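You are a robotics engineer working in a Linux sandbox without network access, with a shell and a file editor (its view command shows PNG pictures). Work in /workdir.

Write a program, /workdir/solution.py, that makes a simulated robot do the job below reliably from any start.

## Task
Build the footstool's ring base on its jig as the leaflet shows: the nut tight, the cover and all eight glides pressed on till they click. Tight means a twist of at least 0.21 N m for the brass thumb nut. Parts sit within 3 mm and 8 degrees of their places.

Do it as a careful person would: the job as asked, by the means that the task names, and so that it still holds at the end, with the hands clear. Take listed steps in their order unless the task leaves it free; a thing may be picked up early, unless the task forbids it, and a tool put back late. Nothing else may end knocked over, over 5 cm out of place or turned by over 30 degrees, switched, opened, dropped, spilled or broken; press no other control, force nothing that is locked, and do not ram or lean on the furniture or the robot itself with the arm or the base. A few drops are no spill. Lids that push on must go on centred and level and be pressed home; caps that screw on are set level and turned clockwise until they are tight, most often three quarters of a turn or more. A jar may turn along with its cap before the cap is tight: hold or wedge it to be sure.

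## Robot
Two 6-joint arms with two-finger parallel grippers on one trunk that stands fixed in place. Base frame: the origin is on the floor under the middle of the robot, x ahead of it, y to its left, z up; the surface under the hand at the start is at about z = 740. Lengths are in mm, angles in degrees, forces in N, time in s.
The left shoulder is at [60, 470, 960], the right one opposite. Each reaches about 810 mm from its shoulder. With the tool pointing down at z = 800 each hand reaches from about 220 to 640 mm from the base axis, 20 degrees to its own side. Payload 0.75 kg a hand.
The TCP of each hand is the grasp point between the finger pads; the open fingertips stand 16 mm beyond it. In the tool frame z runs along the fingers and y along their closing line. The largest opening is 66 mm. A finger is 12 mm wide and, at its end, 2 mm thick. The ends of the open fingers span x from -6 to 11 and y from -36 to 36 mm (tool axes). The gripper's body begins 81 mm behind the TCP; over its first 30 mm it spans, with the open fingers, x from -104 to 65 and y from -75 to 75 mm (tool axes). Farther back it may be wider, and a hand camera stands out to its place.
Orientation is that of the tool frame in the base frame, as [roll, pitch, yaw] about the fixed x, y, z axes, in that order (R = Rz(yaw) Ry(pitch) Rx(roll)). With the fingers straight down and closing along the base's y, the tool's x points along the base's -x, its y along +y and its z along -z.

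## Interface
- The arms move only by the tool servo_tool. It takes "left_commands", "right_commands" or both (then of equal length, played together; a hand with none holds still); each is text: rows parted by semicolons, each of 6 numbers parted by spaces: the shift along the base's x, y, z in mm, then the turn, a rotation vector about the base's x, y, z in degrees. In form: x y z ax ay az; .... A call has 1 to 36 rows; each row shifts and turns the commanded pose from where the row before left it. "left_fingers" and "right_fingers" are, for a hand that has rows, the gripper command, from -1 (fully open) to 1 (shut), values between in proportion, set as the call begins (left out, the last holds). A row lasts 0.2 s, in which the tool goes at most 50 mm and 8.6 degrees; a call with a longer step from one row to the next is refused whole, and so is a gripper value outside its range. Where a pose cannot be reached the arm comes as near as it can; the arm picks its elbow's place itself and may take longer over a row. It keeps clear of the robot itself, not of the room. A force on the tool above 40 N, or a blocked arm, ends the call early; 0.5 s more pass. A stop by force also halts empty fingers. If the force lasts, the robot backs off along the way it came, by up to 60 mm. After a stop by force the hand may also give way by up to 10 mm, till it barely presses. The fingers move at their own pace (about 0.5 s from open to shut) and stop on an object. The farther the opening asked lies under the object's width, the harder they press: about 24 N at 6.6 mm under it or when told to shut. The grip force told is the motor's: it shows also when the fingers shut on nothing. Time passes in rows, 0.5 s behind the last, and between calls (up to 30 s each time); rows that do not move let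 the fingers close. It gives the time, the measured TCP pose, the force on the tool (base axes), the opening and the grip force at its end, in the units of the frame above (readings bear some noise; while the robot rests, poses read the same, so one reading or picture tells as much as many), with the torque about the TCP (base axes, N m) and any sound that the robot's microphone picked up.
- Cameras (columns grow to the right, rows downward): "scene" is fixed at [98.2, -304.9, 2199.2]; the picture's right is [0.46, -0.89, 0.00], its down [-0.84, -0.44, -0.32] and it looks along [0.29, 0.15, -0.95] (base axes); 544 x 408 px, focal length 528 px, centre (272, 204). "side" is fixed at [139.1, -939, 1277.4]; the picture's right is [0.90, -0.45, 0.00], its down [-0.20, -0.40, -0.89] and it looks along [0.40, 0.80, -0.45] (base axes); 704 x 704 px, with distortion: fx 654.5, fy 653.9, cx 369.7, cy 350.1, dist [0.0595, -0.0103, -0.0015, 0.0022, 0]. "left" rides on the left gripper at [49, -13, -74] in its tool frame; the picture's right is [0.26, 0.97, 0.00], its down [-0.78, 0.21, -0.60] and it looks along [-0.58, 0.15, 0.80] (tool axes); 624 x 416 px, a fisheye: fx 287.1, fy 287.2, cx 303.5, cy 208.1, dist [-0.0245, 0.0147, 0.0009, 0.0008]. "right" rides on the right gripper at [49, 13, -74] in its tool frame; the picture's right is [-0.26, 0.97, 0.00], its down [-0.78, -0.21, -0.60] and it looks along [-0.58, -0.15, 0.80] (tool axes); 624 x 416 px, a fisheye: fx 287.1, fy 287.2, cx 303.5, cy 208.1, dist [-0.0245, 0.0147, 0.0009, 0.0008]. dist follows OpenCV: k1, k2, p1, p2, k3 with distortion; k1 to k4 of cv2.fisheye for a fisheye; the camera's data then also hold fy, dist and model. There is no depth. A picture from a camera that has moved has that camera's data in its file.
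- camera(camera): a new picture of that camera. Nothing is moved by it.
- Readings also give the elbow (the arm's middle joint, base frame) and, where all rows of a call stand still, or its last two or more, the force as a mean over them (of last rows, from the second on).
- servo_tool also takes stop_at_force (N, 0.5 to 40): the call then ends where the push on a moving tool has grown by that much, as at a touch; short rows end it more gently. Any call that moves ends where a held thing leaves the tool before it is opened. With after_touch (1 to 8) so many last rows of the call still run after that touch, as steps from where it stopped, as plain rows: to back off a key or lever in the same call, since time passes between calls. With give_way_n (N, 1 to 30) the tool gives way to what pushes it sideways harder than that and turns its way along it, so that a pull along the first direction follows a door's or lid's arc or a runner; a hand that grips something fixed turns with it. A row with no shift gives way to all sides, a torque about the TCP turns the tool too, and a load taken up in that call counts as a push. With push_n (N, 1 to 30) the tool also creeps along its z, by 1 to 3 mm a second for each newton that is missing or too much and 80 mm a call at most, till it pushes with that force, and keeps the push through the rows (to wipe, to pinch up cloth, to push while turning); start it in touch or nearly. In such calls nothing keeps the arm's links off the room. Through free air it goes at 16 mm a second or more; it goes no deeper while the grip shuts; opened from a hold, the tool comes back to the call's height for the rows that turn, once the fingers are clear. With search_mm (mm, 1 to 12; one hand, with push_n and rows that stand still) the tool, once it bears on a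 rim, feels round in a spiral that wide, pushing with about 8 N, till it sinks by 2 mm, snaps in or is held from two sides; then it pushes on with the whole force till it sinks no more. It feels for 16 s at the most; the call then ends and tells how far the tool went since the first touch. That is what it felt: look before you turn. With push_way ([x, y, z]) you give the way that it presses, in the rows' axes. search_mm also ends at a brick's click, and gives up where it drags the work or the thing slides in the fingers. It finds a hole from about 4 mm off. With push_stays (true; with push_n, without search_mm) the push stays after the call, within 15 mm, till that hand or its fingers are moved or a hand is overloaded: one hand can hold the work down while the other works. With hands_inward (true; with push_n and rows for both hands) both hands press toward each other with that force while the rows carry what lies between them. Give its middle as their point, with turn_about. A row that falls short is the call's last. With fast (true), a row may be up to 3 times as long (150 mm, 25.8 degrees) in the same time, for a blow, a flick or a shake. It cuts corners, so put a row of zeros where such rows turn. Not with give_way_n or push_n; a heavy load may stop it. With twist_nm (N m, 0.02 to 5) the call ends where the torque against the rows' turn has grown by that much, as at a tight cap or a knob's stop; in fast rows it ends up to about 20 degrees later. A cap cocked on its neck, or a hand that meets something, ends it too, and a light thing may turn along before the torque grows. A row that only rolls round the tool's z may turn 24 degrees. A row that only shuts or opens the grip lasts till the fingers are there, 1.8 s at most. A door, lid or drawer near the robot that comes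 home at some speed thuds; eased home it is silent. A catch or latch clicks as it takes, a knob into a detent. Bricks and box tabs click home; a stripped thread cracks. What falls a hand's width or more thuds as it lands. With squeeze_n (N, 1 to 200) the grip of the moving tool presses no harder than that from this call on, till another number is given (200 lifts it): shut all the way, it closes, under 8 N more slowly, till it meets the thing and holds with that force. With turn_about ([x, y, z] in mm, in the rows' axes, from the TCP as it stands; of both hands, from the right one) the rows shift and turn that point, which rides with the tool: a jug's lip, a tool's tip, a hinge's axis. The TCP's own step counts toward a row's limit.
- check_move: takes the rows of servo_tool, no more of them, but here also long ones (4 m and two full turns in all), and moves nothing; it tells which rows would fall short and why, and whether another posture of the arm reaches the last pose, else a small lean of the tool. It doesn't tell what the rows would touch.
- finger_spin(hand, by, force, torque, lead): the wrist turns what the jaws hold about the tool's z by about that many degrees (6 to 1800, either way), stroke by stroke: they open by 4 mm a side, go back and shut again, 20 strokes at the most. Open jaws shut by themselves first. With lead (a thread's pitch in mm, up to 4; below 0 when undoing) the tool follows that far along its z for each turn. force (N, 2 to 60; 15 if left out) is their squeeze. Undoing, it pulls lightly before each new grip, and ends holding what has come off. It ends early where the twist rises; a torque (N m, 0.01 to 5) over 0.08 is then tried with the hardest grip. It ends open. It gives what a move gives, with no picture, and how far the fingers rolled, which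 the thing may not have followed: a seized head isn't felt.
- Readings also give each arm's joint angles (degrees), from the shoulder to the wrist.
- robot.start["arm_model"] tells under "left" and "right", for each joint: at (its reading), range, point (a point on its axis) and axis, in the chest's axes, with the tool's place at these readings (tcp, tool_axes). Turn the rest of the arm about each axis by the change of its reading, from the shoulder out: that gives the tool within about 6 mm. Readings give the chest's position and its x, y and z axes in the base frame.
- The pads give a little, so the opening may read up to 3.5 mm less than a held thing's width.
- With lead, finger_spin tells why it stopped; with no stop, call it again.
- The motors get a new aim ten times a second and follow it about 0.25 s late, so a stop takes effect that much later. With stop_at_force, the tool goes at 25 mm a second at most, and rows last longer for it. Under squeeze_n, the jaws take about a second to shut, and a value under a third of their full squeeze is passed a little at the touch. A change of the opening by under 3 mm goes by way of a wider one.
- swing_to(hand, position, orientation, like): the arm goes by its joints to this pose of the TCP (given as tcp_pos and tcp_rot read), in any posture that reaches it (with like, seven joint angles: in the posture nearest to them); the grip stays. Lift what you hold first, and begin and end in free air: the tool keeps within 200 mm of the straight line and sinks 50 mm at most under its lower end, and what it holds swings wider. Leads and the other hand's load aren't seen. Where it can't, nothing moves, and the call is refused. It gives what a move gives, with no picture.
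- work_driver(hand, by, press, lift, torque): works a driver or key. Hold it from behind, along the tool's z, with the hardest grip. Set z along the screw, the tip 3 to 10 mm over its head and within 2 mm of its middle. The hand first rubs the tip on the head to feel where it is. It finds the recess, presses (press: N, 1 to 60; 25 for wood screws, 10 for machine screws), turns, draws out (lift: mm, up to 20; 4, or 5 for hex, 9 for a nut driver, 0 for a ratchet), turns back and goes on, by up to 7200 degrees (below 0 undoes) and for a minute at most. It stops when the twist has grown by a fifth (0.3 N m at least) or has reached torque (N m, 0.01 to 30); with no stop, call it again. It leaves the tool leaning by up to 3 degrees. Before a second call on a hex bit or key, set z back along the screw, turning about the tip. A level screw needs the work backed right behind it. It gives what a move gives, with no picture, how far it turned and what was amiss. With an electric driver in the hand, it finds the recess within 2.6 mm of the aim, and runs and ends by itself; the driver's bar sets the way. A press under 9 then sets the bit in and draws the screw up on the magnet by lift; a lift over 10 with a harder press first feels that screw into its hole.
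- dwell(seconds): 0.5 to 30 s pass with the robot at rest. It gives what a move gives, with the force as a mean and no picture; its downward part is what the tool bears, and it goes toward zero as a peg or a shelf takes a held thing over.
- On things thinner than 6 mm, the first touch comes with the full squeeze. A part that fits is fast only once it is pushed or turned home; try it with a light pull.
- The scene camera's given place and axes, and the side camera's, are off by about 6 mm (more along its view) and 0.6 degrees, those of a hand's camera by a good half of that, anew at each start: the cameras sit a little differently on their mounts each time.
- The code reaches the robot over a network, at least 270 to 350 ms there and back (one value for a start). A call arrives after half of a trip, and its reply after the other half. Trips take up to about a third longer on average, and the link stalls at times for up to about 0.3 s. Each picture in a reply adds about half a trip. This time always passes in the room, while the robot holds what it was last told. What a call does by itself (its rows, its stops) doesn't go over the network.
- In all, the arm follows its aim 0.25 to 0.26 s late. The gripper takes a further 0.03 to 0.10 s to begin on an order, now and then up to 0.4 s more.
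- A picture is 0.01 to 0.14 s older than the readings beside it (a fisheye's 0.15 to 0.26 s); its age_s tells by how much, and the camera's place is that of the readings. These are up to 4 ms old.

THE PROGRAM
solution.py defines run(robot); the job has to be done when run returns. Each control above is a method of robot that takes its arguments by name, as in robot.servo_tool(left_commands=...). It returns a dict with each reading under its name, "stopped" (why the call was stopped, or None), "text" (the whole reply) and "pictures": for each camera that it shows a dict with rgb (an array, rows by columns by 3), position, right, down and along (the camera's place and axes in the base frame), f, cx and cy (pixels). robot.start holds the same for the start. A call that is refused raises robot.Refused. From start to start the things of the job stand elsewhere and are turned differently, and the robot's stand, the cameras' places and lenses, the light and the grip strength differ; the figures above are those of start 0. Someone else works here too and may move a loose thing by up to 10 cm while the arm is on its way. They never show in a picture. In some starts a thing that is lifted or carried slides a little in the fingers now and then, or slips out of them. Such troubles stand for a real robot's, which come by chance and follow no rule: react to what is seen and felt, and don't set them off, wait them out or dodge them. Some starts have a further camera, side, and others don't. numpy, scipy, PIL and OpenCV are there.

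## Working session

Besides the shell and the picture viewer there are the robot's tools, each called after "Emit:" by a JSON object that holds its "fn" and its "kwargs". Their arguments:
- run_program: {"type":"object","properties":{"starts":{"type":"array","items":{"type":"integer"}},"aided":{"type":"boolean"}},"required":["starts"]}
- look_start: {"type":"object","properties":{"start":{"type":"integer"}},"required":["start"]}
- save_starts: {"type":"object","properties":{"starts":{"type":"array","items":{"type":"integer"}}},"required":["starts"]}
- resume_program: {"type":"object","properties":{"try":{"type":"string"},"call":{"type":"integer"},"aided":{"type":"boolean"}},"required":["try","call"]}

Start 0 reads:
time: 0.0
left_tcp_pos: [349.8, 45.8, 970.8]
left_tcp_rot: [178.9, -0.8, 179.8]
left_contact_force: [0.5, -0.3, 1.1]
left_ft_torque: [-0.01, 0.01, 0.0]
left_width: 66.1
left_finger_force: 0.0
left_joint angles: [55.7, 34.4, 0.0, 56.3, 0.0, 90.7, 55.4]
left_elbow: [184.0, 289.4, 1175.3]
right_tcp_pos: [367.2, -198.1, 1012.7]
right_tcp_rot: [-179.1, -0.9, -179.8]
right_contact_force: [0.1, -0.8, 0.8]
right_ft_torque: [-0.01, 0.07, 0.0]
right_width: 66.0
right_finger_force: 0.1
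right_joint angles: [41.5, 11.1, 0.0, 84.7, 0.0, 85.5, 41.2]
right_elbow: [147.2, -393.9, 1242.2]
chest position: [-0.0, 0.0, 960.0]
chest axes: [[1.0, 0.0, 0.0], [0.0, 1.0, 0.0], [0.0, 0.0, 1.0]]
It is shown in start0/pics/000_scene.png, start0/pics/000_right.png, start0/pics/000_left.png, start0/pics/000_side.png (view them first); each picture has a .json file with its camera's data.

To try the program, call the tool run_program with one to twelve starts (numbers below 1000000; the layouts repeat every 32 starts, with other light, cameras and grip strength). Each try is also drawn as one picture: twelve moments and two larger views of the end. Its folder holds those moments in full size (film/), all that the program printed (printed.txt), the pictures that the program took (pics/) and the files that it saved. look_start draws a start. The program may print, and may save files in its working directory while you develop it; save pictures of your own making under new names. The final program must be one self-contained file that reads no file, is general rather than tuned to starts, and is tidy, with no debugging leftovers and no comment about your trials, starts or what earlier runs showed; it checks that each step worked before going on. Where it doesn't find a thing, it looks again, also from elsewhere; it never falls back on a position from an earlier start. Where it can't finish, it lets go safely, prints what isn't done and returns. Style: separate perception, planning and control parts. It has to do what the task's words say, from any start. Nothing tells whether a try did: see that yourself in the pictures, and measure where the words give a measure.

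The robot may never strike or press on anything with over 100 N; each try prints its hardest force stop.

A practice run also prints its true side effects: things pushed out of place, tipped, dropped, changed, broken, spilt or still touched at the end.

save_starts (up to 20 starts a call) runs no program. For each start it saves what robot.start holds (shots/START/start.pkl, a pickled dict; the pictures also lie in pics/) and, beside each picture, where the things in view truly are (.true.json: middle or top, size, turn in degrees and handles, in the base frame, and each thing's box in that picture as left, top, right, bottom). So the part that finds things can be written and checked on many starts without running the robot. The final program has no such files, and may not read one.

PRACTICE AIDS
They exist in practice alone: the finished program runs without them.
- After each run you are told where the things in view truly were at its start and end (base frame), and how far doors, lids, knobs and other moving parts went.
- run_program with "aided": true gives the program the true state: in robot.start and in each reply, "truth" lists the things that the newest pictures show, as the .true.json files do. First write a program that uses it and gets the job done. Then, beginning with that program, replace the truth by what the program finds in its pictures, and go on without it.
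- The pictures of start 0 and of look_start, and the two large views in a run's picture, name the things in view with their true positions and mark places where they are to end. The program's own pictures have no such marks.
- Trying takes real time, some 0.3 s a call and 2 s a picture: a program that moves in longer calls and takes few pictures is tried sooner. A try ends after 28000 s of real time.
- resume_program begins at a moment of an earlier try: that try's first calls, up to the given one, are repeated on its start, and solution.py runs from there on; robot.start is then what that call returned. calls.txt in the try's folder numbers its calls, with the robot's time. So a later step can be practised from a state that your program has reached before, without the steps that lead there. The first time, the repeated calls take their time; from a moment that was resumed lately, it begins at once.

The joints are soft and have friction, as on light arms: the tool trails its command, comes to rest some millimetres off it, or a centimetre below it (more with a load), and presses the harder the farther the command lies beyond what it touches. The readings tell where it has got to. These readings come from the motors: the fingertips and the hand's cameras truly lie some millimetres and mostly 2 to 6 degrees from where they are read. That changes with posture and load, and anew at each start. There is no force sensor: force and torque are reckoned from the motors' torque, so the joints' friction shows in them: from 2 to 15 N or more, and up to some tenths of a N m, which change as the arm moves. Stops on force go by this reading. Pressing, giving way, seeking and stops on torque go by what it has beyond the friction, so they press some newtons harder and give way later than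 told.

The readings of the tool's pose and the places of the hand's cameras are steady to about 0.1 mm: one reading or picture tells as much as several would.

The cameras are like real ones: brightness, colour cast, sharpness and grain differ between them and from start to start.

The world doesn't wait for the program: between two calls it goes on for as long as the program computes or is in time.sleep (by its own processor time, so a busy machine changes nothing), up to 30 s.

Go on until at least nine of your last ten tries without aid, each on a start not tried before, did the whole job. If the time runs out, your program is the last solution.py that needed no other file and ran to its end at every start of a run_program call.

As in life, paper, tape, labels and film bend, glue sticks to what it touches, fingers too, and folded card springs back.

```bash
cd /workdir; ls -laR . | head -50; cat start0/pics/*.json; nproc; free -g; python3 -c "import cv2, scipy, numpy; print(cv2.__version__, scipy.__version__, numpy.__version__)"; pip list 2>/dev/null
```

```text
.:
total 16
drwxr-xr-x  4 agent agent 4096 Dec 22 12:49 .
drwxr-xr-x 22 root  root  4096 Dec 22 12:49 ..
drwxr-xr-x  2 agent agent 4096 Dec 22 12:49 pics
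drwxr-xr-x  3 agent agent 4096 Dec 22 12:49 start0

./pics:
total 8
drwxr-xr-x 2 agent agent 4096 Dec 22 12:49 .
drwxr-xr-x 4 agent agent 4096 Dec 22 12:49 ..

./start0:
total 12
drwxr-xr-x 3 agent agent 4096 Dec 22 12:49 .
drwxr-xr-x 4 agent agent 4096 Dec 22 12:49 ..
drwxr-xr-x 2 agent agent 4096 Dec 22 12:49 pics

./start0/pics:
total 1624
drwxr-xr-x 2 agent agent   4096 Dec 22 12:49 .
drwxr-xr-x 3 agent agent   4096 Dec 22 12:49 ..
-rw-r--r-- 1 agent agent    271 Jan  1  1970 000_left.json
-rw-r--r-- 1 agent agent 341675 Jan  1  1970 000_left.png
-rw-r--r-- 1 agent agent    273 Jan  1  1970 000_right.json
-rw-r--r-- 1 agent agent 331295 Jan  1  1970 000_right.png
-rw-r--r-- 1 agent agent    195 Jan  1  1970 000_scene.json
-rw-r--r-- 1 agent agent 329332 Jan  1  1970 000_scene.png
-rw-r--r-- 1 agent agent    270 Jan  1  1970 000_side.json
-rw-r--r-- 1 agent agent 627155 Jan  1  1970 000_side.png
{"position": [301.3, 30.9, 1045.7], "right": [-0.2529, 0.9673, 0.0223], "down": [0.7841, 0.1915, 0.5905], "along": [0.5669, 0.1669, -0.8068], "f": 287.1, "cx": 303.5, "cy": 208.1, "fy": 287.2, "dist": [-0.0245, 0.0147, 0.0009, 0.0008], "model": "fisheye", "age_s": 0.224}{"position": [320.2, -184.7, 1086.3], "right": [0.2506, 0.968, -0.018], "down": [0.7859, -0.1925, 0.5877], "along": [0.5654, -0.1615, -0.8089], "f": 287.1, "cx": 303.5, "cy": 208.1, "fy": 287.2, "dist": [-0.0245, 0.0147, 0.0009, 0.0008], "model": "fisheye", "age_s": 0.232}{"position": [98.2, -304.9, 2199.2], "right": [0.464, -0.8859, 0.0], "down": [-0.8386, -0.4392, -0.3221], "along": [0.2853, 0.1494, -0.9467], "f": 527.9, "cx": 272.0, "cy": 204.0, "age_s": 0.097}{"position": [139.1, -939.0, 1277.4], "right": [0.8952, -0.4457, 0.0], "down": [-0.2, -0.4016, -0.8937], "along": [0.3984, 0.8, -0.4487], "f": 654.5,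 "cx": 369.7, "cy": 350.1, "fy": 653.9, "dist": [0.0595, -0.0103, -0.0015, 0.0022, 0], "model": "radial", "age_s": 0.093}2
               total        used        free      shared  buff/cache   available
Mem:               3           0           3           0           0           3
Swap:              0           0           0
4.12.0 1.16.1 2.3.5
```

View /workdir/start0/pics/000_scene.png

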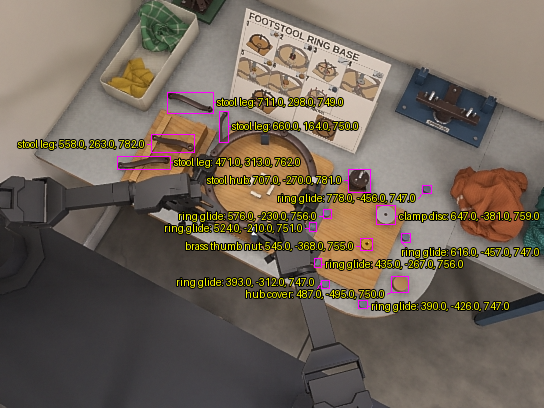

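View /workdir/start0/pics/000_side.png

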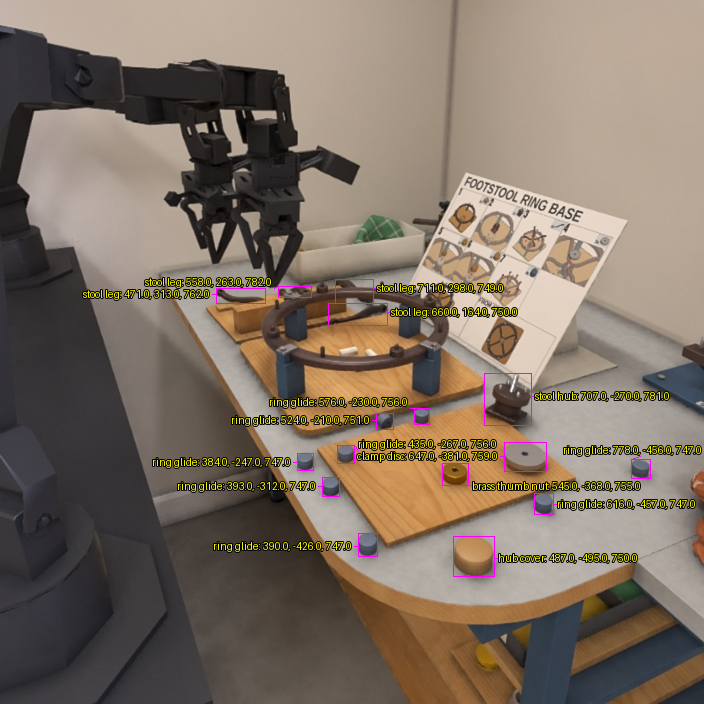

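View /workdir/start0/pics/000_left.png

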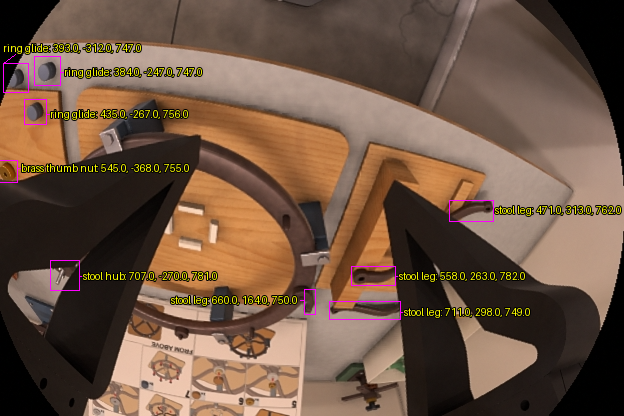

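View /workdir/start0/pics/000_right.png

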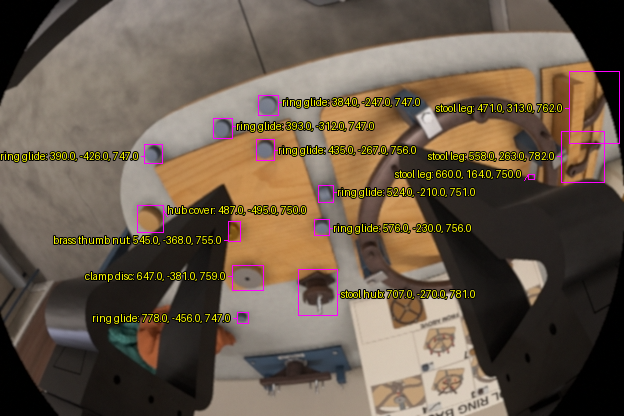

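Emit:
{"fn": "save_starts", "kwargs": {"starts": [0,1,2,3,4,5,6,7,8,9,10,11,12,13,14,15]}}

```text
shots/0: start.pkl, pics/000_scene.true.json, pics/000_right.true.json, pics/000_left.true.json, pics/000_side.true.json
shots/1: start.pkl, pics/000_scene.true.json, pics/000_right.true.json, pics/000_left.true.json, pics/000_side.true.json
shots/2: start.pkl, pics/000_scene.true.json, pics/000_right.true.json, pics/000_left.true.json, pics/000_side.true.json
shots/3: start.pkl, pics/000_scene.true.json, pics/000_right.true.json, pics/000_left.true.json, pics/000_side.true.json
shots/4: start.pkl, pics/000_scene.true.json, pics/000_right.true.json, pics/000_left.true.json, pics/000_side.true.json
shots/5: start.pkl, pics/000_scene.true.json, pics/000_right.true.json, pics/000_left.true.json, pics/000_side.true.json
shots/6: start.pkl, pics/000_scene.true.json, pics/000_right.true.json, pics/000_left.true.json, pics/000_side.true.json
shots/7: start.pkl, pics/000_scene.true.json, pics/000_right.true.json, pics/000_left.true.json, pics/000_side.true.json
shots/8: start.pkl, pics/000_scene.true.json, pics/000_right.true.json, pics/000_left.true.json, pics/000_side.true.json
shots/9: start.pkl, pics/000_scene.true.json, pics/000_right.true.json, pics/000_left.true.json, pics/000_side.true.json
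shots/10: start.pkl, pics/000_scene.true.json, pics/000_right.true.json, pics/000_left.true.json, pics/000_side.true.json
shots/11: start.pkl, pics/000_scene.true.json, pics/000_right.true.json, pics/000_left.true.json, pics/000_side.true.json
shots/12: start.pkl, pics/000_scene.true.json, pics/000_right.true.json, pics/000_left.true.json, pics/000_side.true.json
shots/13: start.pkl, pics/000_scene.true.json, pics/000_right.true.json, pics/000_left.true.json, pics/000_side.true.json
shots/14: start.pkl, pics/000_scene.true.json, pics/000_right.true.json, pics/000_left.true.json, pics/000_side.true.json
shots/15: start.pkl, pics/000_scene.true.json, pics/000_right.true.json, pics/000_left.true.json, pics/000_side.true.json
```

```bash
cd /workdir; ls shots/0 shots/0/pics; cat shots/0/pics/000_scene.true.json; echo; python3 -c "
import pickle
s=pickle.load(open('shots/0/start.pkl','rb'))
for k,v in s.items():
    if k=='pictures':
        for c,p in v.items(): print(c,{kk:(vv.shape if kk=='rgb' else vv) for kk,vv in p.items()})
    else: print(k,v)
"
```

```text
shots/0:
pics
start.pkl

shots/0/pics:
000_left.json
000_left.png
000_left.true.json
000_right.json
000_right.png
000_right.true.json
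000_scene.json
000_scene.png
000_scene.true.json
000_side.json
000_side.png
000_side.true.json
{"time_s": 0.0, "things": [{"name": "stool leg", "centre": [711.0, 298.0, 749.0], "size": [144.0, 22.0, 50.0], "yaw": 95.0, "tilt": 19, "foot_top_z": [702.0, 796.0], "box": [167, 92, 213, 113]}, {"name": "stool leg", "centre": [471.0, 313.0, 762.0], "size": [144.0, 22.0, 50.0], "yaw": -55.0, "tilt": 23, "foot_top_z": [711.0, 813.0], "box": [117, 156, 170, 169]}, {"name": "stool leg", "centre": [558.0, 263.0, 782.0], "size": [144.0, 22.0, 50.0], "yaw": -87.0, "tilt": 0, "foot_top_z": [757.0, 807.0], "box": [151, 134, 194, 152]}, {"name": "stool leg", "centre": [660.0, 164.0, 750.0], "size": [144.0, 22.0, 50.0], "yaw": 178.0, "tilt": 90, "foot_top_z": [737.0, 762.0], "box": [219, 111, 228, 142]}, {"name": "stool hub", "centre": [707.0, -270.0, 781.0], "size": [56.0, 56.0, 69.0], "yaw": -152.0, "tilt": 11, "foot_top_z": [739.0, 822.0], "box": [348, 169, 370, 192]}, {"name": "clamp disc", "centre": [647.0, -381.0, 759.0], "size": [54.0, 54.0, 8.0], "yaw": -90.0, "tilt": 0, "foot_top_z": [755.0, 763.0], "box": [376, 205, 395, 224]}, {"name": "brass thumb nut", "centre": [545.0, -368.0, 755.0], "size": [32.0, 32.0, 12.0], "yaw": 25.0, "tilt": 0, "foot_top_z": [749.0, 761.0], "box": [360, 238, 372, 250]}, {"name": "hub cover", "centre": [487.0, -495.0, 750.0], "size": [43.0, 43.0, 21.0], "yaw": -126.0, "tilt": 0, "foot_top_z": [740.0, 761.0], "box": [391, 276, 408, 292]}, {"name": "ring glide", "centre": [384.0, -247.0, 747.0], "size": [22.0, 22.0, 14.0], "yaw": -72.0, "tilt": 0, "foot_top_z": [740.0, 754.0]}, {"name": "ring glide", "centre": [435.0, -267.0, 756.0], "size": [22.0, 22.0, 14.0], "yaw": 116.0, "tilt": 0, "foot_top_z": [749.0, 763.0], "box": [314, 258, 321, 267]}, {"name":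 "ring glide", "centre": [778.0, -456.0, 747.0], "size": [22.0, 22.0, 14.0], "yaw": 23.0, "tilt": 0, "foot_top_z": [740.0, 754.0], "box": [422, 185, 431, 193]}, {"name": "ring glide", "centre": [524.0, -210.0, 751.0], "size": [22.0, 22.0, 14.0], "yaw": -173.0, "tilt": 85, "foot_top_z": [736.0, 766.0], "box": [309, 222, 316, 231]}, {"name": "ring glide", "centre": [393.0, -312.0, 747.0], "size": [22.0, 22.0, 14.0], "yaw": 101.0, "tilt": 0, "foot_top_z": [740.0, 754.0], "box": [321, 280, 329, 288]}, {"name": "ring glide", "centre": [616.0, -457.0, 747.0], "size": [22.0, 22.0, 14.0], "yaw": -66.0, "tilt": 0, "foot_top_z": [740.0, 754.0], "box": [401, 233, 410, 242]}, {"name": "ring glide", "centre": [390.0, -426.0, 747.0], "size": [22.0, 22.0, 14.0], "yaw": 51.0, "tilt": 0, "foot_top_z": [740.0, 754.0], "box": [358, 300, 367, 308]}, {"name": "ring glide", "centre": [576.0, -230.0, 756.0], "size": [22.0, 22.0, 14.0], "yaw": 104.0, "tilt": 0, "foot_top_z": [749.0, 763.0], "box": [323, 209, 331, 218]}]}
stopped None
text time: 0.0
left_tcp_pos: [349.8, 45.8, 970.8]
left_tcp_rot: [178.9, -0.8, 179.8]
left_contact_force: [0.5, -0.3, 1.1]
left_ft_torque: [-0.01, 0.01, 0.0]
left_width: 66.1
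left_finger_force: 0.0
left_joint angles: [55.7, 34.4, 0.0, 56.3, 0.0, 90.7, 55.4]
left_elbow: [184.0, 289.4, 1175.3]
right_tcp_pos: [367.2, -198.1, 1012.7]
right_tcp_rot: [-179.1, -0.9, -179.8]
right_contact_force: [0.1, -0.8, 0.8]
right_ft_torque: [-0.01, 0.07, 0.0]
right_width: 66.0
right_finger_force: 0.1
right_joint angles: [41.5, 11.1, 0.0, 84.7, 0.0, 85.5, 41.2]
right_elbow: [147.2, -393.9, 1242.2]
chest position: [-0.0, 0.0, 960.0]
chest axes: [[1.0, 0.0, 0.0], [0.0, 1.0, 0.0], [0.0, 0.0, 1.0]]
time 0.0
left_tcp_pos [349.8, 45.8, 970.8]
left_tcp_rot [178.9, -0.8, 179.8]
left_contact_force [0.5, -0.3, 1.1]
left_ft_torque [-0.01, 0.01, 0.0]
left_width 66.1
left_finger_force 0.0
left_joint angles [55.7, 34.4, 0.0, 56.3, 0.0, 90.7, 55.4]
left_elbow [184.0, 289.4, 1175.3]
right_tcp_pos [367.2, -198.1, 1012.7]
right_tcp_rot [-179.1, -0.9, -179.8]
right_contact_force [0.1, -0.8, 0.8]
right_ft_torque [-0.01, 0.07, 0.0]
right_width 66.0
right_finger_force 0.1
right_joint angles [41.5, 11.1, 0.0, 84.7, 0.0, 85.5, 41.2]
right_elbow [147.2, -393.9, 1242.2]
chest position [-0.0, 0.0, 960.0]
chest axes [[1.0, 0.0, 0.0], [0.0, 1.0, 0.0], [0.0, 0.0, 1.0]]
scene {'position': array([  98.2, -304.9, 2199.2]), 'right': array([ 0.464 , -0.8859,  0.    ]), 'down': array([-0.8386, -0.4392, -0.3221]), 'along': array([ 0.2853,  0.1494, -0.9467]), 'f': 527.9, 'cx': 272.0, 'cy': 204.0, 'age_s': 0.097, 'rgb': (408, 544, 3)}
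right {'position': array([ 320.2, -184.7, 1086.3]), 'right': array([ 0.2506,  0.968 , -0.018 ]), 'down': array([ 0.7859, -0.1925,  0.5877]), 'along': array([ 0.5654, -0.1615, -0.8089]), 'f': 287.1, 'cx': 303.5, 'cy': 208.1, 'fy': 287.2, 'dist': array([-0.0245,  0.0147,  0.0009,  0.0008]), 'model': 'fisheye', 'age_s': 0.232, 'rgb': (416, 624, 3)}
left {'position': array([ 301.3,   30.9, 1045.7]), 'right': array([-0.2529,  0.9673,  0.0223]), 'down': array([0.7841, 0.1915, 0.5905]), 'along': array([ 0.5669,  0.1669, -0.8068]), 'f': 287.1, 'cx': 303.5, 'cy': 208.1, 'fy': 287.2, 'dist': array([-0.0245,  0.0147,  0.0009,  0.0008]), 'model': 'fisheye', 'age_s': 0.224, 'rgb': (416, 624, 3)}
side {'position': array([ 139.1, -939. , 1277.4]), 'right': array([ 0.8952, -0.4457,  0.    ]), 'down': array([-0.2   , -0.4016, -0.8937]), 'along': array([ 0.3984,  0.8   , -0.4487]), 'f': 654.5, 'cx': 369.7, 'cy': 350.1, 'fy': 653.9, 'dist': array([ 0.0595, -0.0103, -0.0015,  0.0022,  0.    ]), 'model': 'radial', 'age_s': 0.093, 'rgb': (704, 704, 3)}
arm_model {'left': {'at': [55.66, 34.37, 0.0, 56.3, 0.04, 90.7, 55.39], 'range': [[-175.0, 175.0], [-104.0, 70.0], [0.0, 0.0], [2.0, 178.0], [-175.0, 175.0], [-105.0, 126.0], [-175.0, 175.0]], 'point': [[60.0, 470.0, -48.1], [60.0, 470.0, 0.0], [60.0, 470.0, 0.0], [183.3, 289.6, 214.0], [296.1, 124.4, 211.7], [352.5, 41.9, 210.5], [351.0, 43.9, 105.8]], 'axis': [[0.0, 0.0, -1.0], [0.8257, 0.5641, 0.0], [0.0, 0.0, 0.0], [0.8257, 0.5641, 0.0], [-0.564, 0.8257, 0.0117], [0.8257, 0.5641, -0.0007], [0.014, -0.0192, 0.9997]], 'slides': [False, False, False, False, False, False, False], 'tcp': [349.7, 45.7, 10.8], 'tool_axes': [[-0.9999, 0.0038, 0.0133], [0.0041, 0.9998, 0.0192], [-0.0132, 0.0192, -0.9997]]}, 'right': {'at': [41.52, 11.12, 0.0, 84.7,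 -0.02, 85.45, 41.22], 'range': [[-175.0, 175.0], [-104.0, 70.0], [0.0, 0.0], [2.0, 178.0], [-175.0, 175.0], [-105.0, 126.0], [-175.0, 175.0]], 'point': [[60.0, -470.0, -48.0], [60.0, -470.0, 0.0], [60.0, -470.0, 0.0], [147.1, -392.9, 282.9], [296.0, -261.0, 262.6], [370.5, -195.1, 252.5], [368.8, -196.6, 147.8]], 'axis': [[0.0, 0.0, 1.0], [-0.6629, 0.7487, 0.0], [0.0, 0.0, 0.0], [-0.6629, 0.7487, 0.0], [0.7449, 0.6595, -0.1013], [-0.6629, 0.7487, -0.0004], [-0.0163, -0.0149, -0.9998]], 'slides': [False, False, False, False, False, False, False], 'tcp': [367.4, -198.1, 52.8], 'tool_axes': [[-0.9999, -0.0043, 0.0156], [-0.0045, 0.9999, -0.0148], [-0.0155, -0.0149, -0.9998]]}}
```

Emit:
{"fn": "save_starts", "kwargs": {"starts": [16,17,18,19,20,21,22,23,24,25,26,27,28,29,30,31]}}

```text
shots/16: start.pkl, pics/000_scene.true.json, pics/000_right.true.json, pics/000_left.true.json, pics/000_side.true.json
shots/17: start.pkl, pics/000_scene.true.json, pics/000_right.true.json, pics/000_left.true.json, pics/000_side.true.json
shots/18: start.pkl, pics/000_scene.true.json, pics/000_right.true.json, pics/000_left.true.json, pics/000_side.true.json
shots/19: start.pkl, pics/000_scene.true.json, pics/000_right.true.json, pics/000_left.true.json, pics/000_side.true.json
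shots/20: start.pkl, pics/000_scene.true.json, pics/000_right.true.json, pics/000_left.true.json, pics/000_side.true.json
shots/21: start.pkl, pics/000_scene.true.json, pics/000_right.true.json, pics/000_left.true.json, pics/000_side.true.json
shots/22: start.pkl, pics/000_scene.true.json, pics/000_right.true.json, pics/000_left.true.json, pics/000_side.true.json
shots/23: start.pkl, pics/000_scene.true.json, pics/000_right.true.json, pics/000_left.true.json, pics/000_side.true.json
shots/24: start.pkl, pics/000_scene.true.json, pics/000_right.true.json, pics/000_left.true.json, pics/000_side.true.json
shots/25: start.pkl, pics/000_scene.true.json, pics/000_right.true.json, pics/000_left.true.json, pics/000_side.true.json
shots/26: start.pkl, pics/000_scene.true.json, pics/000_right.true.json, pics/000_left.true.json, pics/000_side.true.json
shots/27: start.pkl, pics/000_scene.true.json, pics/000_right.true.json, pics/000_left.true.json, pics/000_side.true.json
shots/28: start.pkl, pics/000_scene.true.json, pics/000_right.true.json, pics/000_left.true.json, pics/000_side.true.json
shots/29: start.pkl, pics/000_scene.true.json, pics/000_right.true.json, pics/000_left.true.json, pics/000_side.true.json
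shots/30: start.pkl, pics/000_scene.true.json, pics/000_right.true.json, pics/000_left.true.json, pics/000_side.true.json
shots/31: start.pkl, pics/000_scene.true.json, pics/000_right.true.json, pics/000_left.true.json, pics/000_side.true.json
```

```bash
cd /workdir; mkdir -p v; cat > mont.py <<'E'
import pickle, numpy as np, cv2, json
from PIL import Image
ims=[]
for i in range(32):
    s=pickle.load(open(f'shots/{i}/start.pkl','rb'))
    ims.append(s['pictures']['scene']['rgb'])
    print(i, {c:(p['rgb'].shape[:2], np.round(p['position']).tolist(), p['f']) for c,p in s['pictures'].items()})
for k in range(4):
    rows=[np.hstack([cv2.resize(ims[k*8+r*3+c],(544,408)) if r*3+c<8 else np.zeros((408,544,3),np.uint8) for c in range(3)]) for r in range(3)]
    Image.fromarray(np.vstack(rows)).save(f'v/scenes{k}.png')
s=pickle.load(open(f'shots/0/start.pkl','rb'))
im=s['pictures']['side']['rgb'][160:400,400:640]
Image.fromarray(cv2.resize(im,None,fx=5,fy=5,interpolation=cv2.INTER_CUBIC)).save('v/leaf.png')
E
python3 mont.py
```

```text
0 {'scene': ((408, 544), [98.0, -305.0, 2199.0], 527.9), 'right': ((416, 624), [320.0, -185.0, 1086.0], 287.1), 'left': ((416, 624), [301.0, 31.0, 1046.0], 287.1), 'side': ((704, 704), [139.0, -939.0, 1277.0], 654.5)}
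1 {'scene': ((408, 544), [374.0, -89.0, 1872.0], 362.0), 'right': ((416, 624), [288.0, -92.0, 1096.0], 287.1), 'left': ((416, 624), [376.0, 241.0, 1091.0], 287.1), 'side': ((704, 704), [-39.0, -1157.0, 1154.0], 913.1)}
2 {'scene': ((408, 544), [285.0, -795.0, 1425.0], 393.9), 'right': ((416, 624), [332.0, -248.0, 1145.0], 287.1), 'left': ((416, 624), [295.0, 67.0, 1046.0], 287.1), 'side': ((704, 704), [922.0, -718.0, 1199.0], 556.7)}
3 {'scene': ((408, 544), [513.0, 70.0, 1883.0], 452.3), 'right': ((416, 624), [334.0, -156.0, 1046.0], 287.1), 'left': ((416, 624), [291.0, 89.0, 1069.0], 287.1), 'side': ((704, 704), [60.0, 553.0, 1658.0], 711.8)}
4 {'scene': ((408, 544), [885.0, -663.0, 1485.0], 382.7), 'right': ((416, 624), [392.0, -299.0, 1102.0], 287.1), 'left': ((416, 624), [237.0, 38.0, 1115.0], 287.1), 'side': ((704, 704), [243.0, -946.0, 1148.0], 620.1)}
5 {'scene': ((408, 544), [915.0, -619.0, 1392.0], 435.2), 'right': ((416, 624), [347.0, -220.0, 1102.0], 287.1), 'left': ((416, 624), [228.0, 76.0, 1135.0], 287.1), 'side': ((704, 704), [231.0, -862.0, 1173.0], 732.7)}
6 {'scene': ((408, 544), [262.0, -107.0, 1844.0], 418.1), 'right': ((416, 624), [254.0, -170.0, 1150.0], 287.1), 'left': ((416, 624), [235.0, 51.0, 1117.0], 287.1), 'side': ((704, 704), [47.0, -748.0, 1234.0], 775.1)}
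7 {'scene': ((408, 544), [5.0, 130.0, 2181.0], 560.5), 'right': ((416, 624), [311.0, -202.0, 1130.0], 287.1), 'left': ((416, 624), [232.0, 58.0, 1139.0], 287.1), 'side': ((704, 704), [791.0, -1198.0, 1471.0], 978.9)}
8 {'scene': ((408, 544), [117.0, -44.0, 2226.0], 538.4), 'right': ((416, 624), [280.0, -119.0, 1112.0], 287.1), 'left': ((416, 624), [300.0, 217.0, 1084.0], 287.1), 'side': ((704, 704), [270.0, -821.0, 1240.0], 623.1)}
9 {'scene': ((408, 544), [726.0, 149.0, 1822.0], 472.1), 'right': ((416, 624), [319.0, -188.0, 1098.0], 287.1), 'left': ((416, 624), [231.0, 62.0, 1127.0], 287.1), 'side': ((704, 704), [205.0, -1178.0, 1333.0], 978.9)}
10 {'scene': ((408, 544), [107.0, -1130.0, 1592.0], 560.5), 'right': ((416, 624), [295.0, -225.0, 1153.0], 287.1), 'left': ((416, 624), [286.0, 106.0, 1103.0], 287.1), 'side': ((704, 704), [861.0, -793.0, 1235.0], 769.7)}
11 {'scene': ((408, 544), [325.0, -153.0, 1880.0], 456.3), 'right': ((416, 624), [220.0, -92.0, 1157.0], 287.1), 'left': ((416, 624), [290.0, 89.0, 1091.0], 287.1), 'side': ((704, 704), [187.0, -880.0, 1221.0], 619.6)}
12 {'scene': ((408, 544), [814.0, 86.0, 1825.0], 476.3), 'right': ((416, 624), [276.0, -127.0, 1105.0], 287.1), 'left': ((416, 624), [267.0, 148.0, 1149.0], 287.1), 'side': ((704, 704), [-5.0, -756.0, 1208.0], 667.3)}
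13 {'scene': ((408, 544), [687.0, 147.0, 2252.0], 560.5), 'right': ((416, 624), [294.0, -73.0, 1109.0], 287.1), 'left': ((416, 624), [274.0, 136.0, 1089.0], 287.1), 'side': ((704, 704), [-196.0, -975.0, 1451.0], 840.6)}
14 {'scene': ((408, 544), [241.0, -326.0, 1824.0], 384.2), 'right': ((416, 624), [322.0, -182.0, 1082.0], 287.1), 'left': ((416, 624), [239.0, 30.0, 1122.0], 287.1), 'side': ((704, 704), [305.0, -920.0, 1316.0], 620.2)}
15 {'scene': ((408, 544), [-69.0, -898.0, 1758.0], 560.5), 'right': ((416, 624), [359.0, -232.0, 1106.0], 287.1), 'left': ((416, 624), [238.0, 25.0, 1136.0], 287.1), 'side': ((704, 704), [-182.0, -1491.0, 1538.0], 978.9)}
16 {'scene': ((408, 544), [48.0, 212.0, 2229.0], 557.7), 'right': ((416, 624), [287.0, -94.0, 1096.0], 287.1), 'left': ((416, 624), [278.0, 125.0, 1068.0], 287.1), 'side': ((704, 704), [258.0, -921.0, 1095.0], 615.7)}
17 {'scene': ((408, 544), [241.0, -230.0, 1839.0], 399.4), 'right': ((416, 624), [345.0, -125.0, 1045.0], 287.1), 'left': ((416, 624), [344.0, 132.0, 1046.0], 287.1), 'side': ((704, 704), [33.0, -828.0, 1234.0], 645.7)}
18 {'scene': ((408, 544), [153.0, 337.0, 1844.0], 423.0), 'right': ((416, 624), [216.0, -104.0, 1152.0], 287.1), 'left': ((416, 624), [308.0, 207.0, 1121.0], 287.1), 'side': ((704, 704), [49.0, -738.0, 1326.0], 801.5)}
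19 {'scene': ((408, 544), [204.0, -803.0, 1750.0], 481.6), 'right': ((416, 624), [274.0, -707.0, 1038.0], 287.1), 'left': ((416, 624), [325.0, 177.0, 1101.0], 287.1), 'side': ((704, 704), [-83.0, -1044.0, 1226.0], 750.1)}
20 {'scene': ((408, 544), [-39.0, -852.0, 1194.0], 456.8), 'right': ((416, 624), [296.0, -224.0, 1165.0], 287.1), 'left': ((416, 624), [302.0, 31.0, 1081.0], 287.1), 'side': ((704, 704), [-419.0, -1467.0, 1395.0], 978.9)}
21 {'scene': ((408, 544), [773.0, 51.0, 2191.0], 560.5), 'right': ((416, 624), [277.0, -124.0, 1071.0], 287.1), 'left': ((416, 624), [273.0, 136.0, 1092.0], 287.1), 'side': ((704, 704), [91.0, -1149.0, 1338.0], 978.9)}
22 {'scene': ((408, 544), [135.0, -156.0, 2164.0], 544.1), 'right': ((416, 624), [287.0, -99.0, 1080.0], 287.1), 'left': ((416, 624), [266.0, 150.0, 1114.0], 287.1), 'side': ((704, 704), [89.0, -761.0, 1169.0], 886.0)}
23 {'scene': ((408, 544), [268.0, -818.0, 1439.0], 395.9), 'right': ((416, 624), [281.0, -117.0, 1090.0], 287.1), 'left': ((416, 624), [325.0, 173.0, 1086.0], 287.1), 'side': ((704, 704), [644.0, -1664.0, 1330.0], 978.9)}
24 {'scene': ((408, 544), [681.0, -145.0, 1853.0], 421.8), 'right': ((416, 624), [275.0, -132.0, 1122.0], 287.1), 'left': ((416, 624), [281.0, 114.0, 1100.0], 287.1), 'side': ((704, 704), [127.0, -821.0, 1309.0], 872.8)}
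25 {'scene': ((408, 544), [684.0, -761.0, 1415.0], 414.9), 'right': ((416, 624), [267.0, -148.0, 1103.0], 287.1), 'left': ((416, 624), [271.0, 140.0, 1105.0], 287.1), 'side': ((704, 704), [-142.0, -1136.0, 1337.0], 894.1)}
26 {'scene': ((408, 544), [736.0, -30.0, 2229.0], 560.5), 'right': ((416, 624), [325.0, -235.0, 1130.0], 287.1), 'left': ((416, 624), [290.0, 89.0, 1047.0], 287.1), 'side': ((704, 704), [194.0, -906.0, 1171.0], 726.3)}
27 {'scene': ((408, 544), [852.0, -759.0, 1828.0], 515.1), 'right': ((416, 624), [258.0, -162.0, 1162.0], 287.1), 'left': ((416, 624), [269.0, 145.0, 1151.0], 287.1), 'side': ((704, 704), [60.0, -811.0, 1155.0], 818.8)}
28 {'scene': ((408, 544), [240.0, 226.0, 1922.0], 534.2), 'right': ((416, 624), [297.0, -58.0, 1093.0], 287.1), 'left': ((416, 624), [307.0, 210.0, 1097.0], 287.1), 'side': ((704, 704), [566.0, -772.0, 1253.0], 734.0)}
29 {'scene': ((408, 544), [638.0, 118.0, 2262.0], 560.5), 'right': ((416, 624), [328.0, -235.0, 1077.0], 287.1), 'left': ((416, 624), [222.0, 94.0, 1150.0], 287.1), 'side': ((704, 704), [36.0, -1246.0, 1259.0], 978.9)}
30 {'scene': ((408, 544), [-78.0, 48.0, 2154.0], 560.5), 'right': ((416, 624), [283.0, -110.0, 1081.0], 287.1), 'left': ((416, 624), [335.0, 152.0, 1048.0], 287.1), 'side': ((704, 704), [815.0, -809.0, 1235.0], 731.6)}
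31 {'scene': ((408, 544), [659.0, 61.0, 1847.0], 466.4), 'right': ((416, 624), [308.0, -207.0, 1144.0], 287.1), 'left': ((416, 624), [295.0, 70.0, 1046.0], 287.1), 'side': ((704, 704), [-65.0, -1150.0, 1268.0], 978.9)}
```

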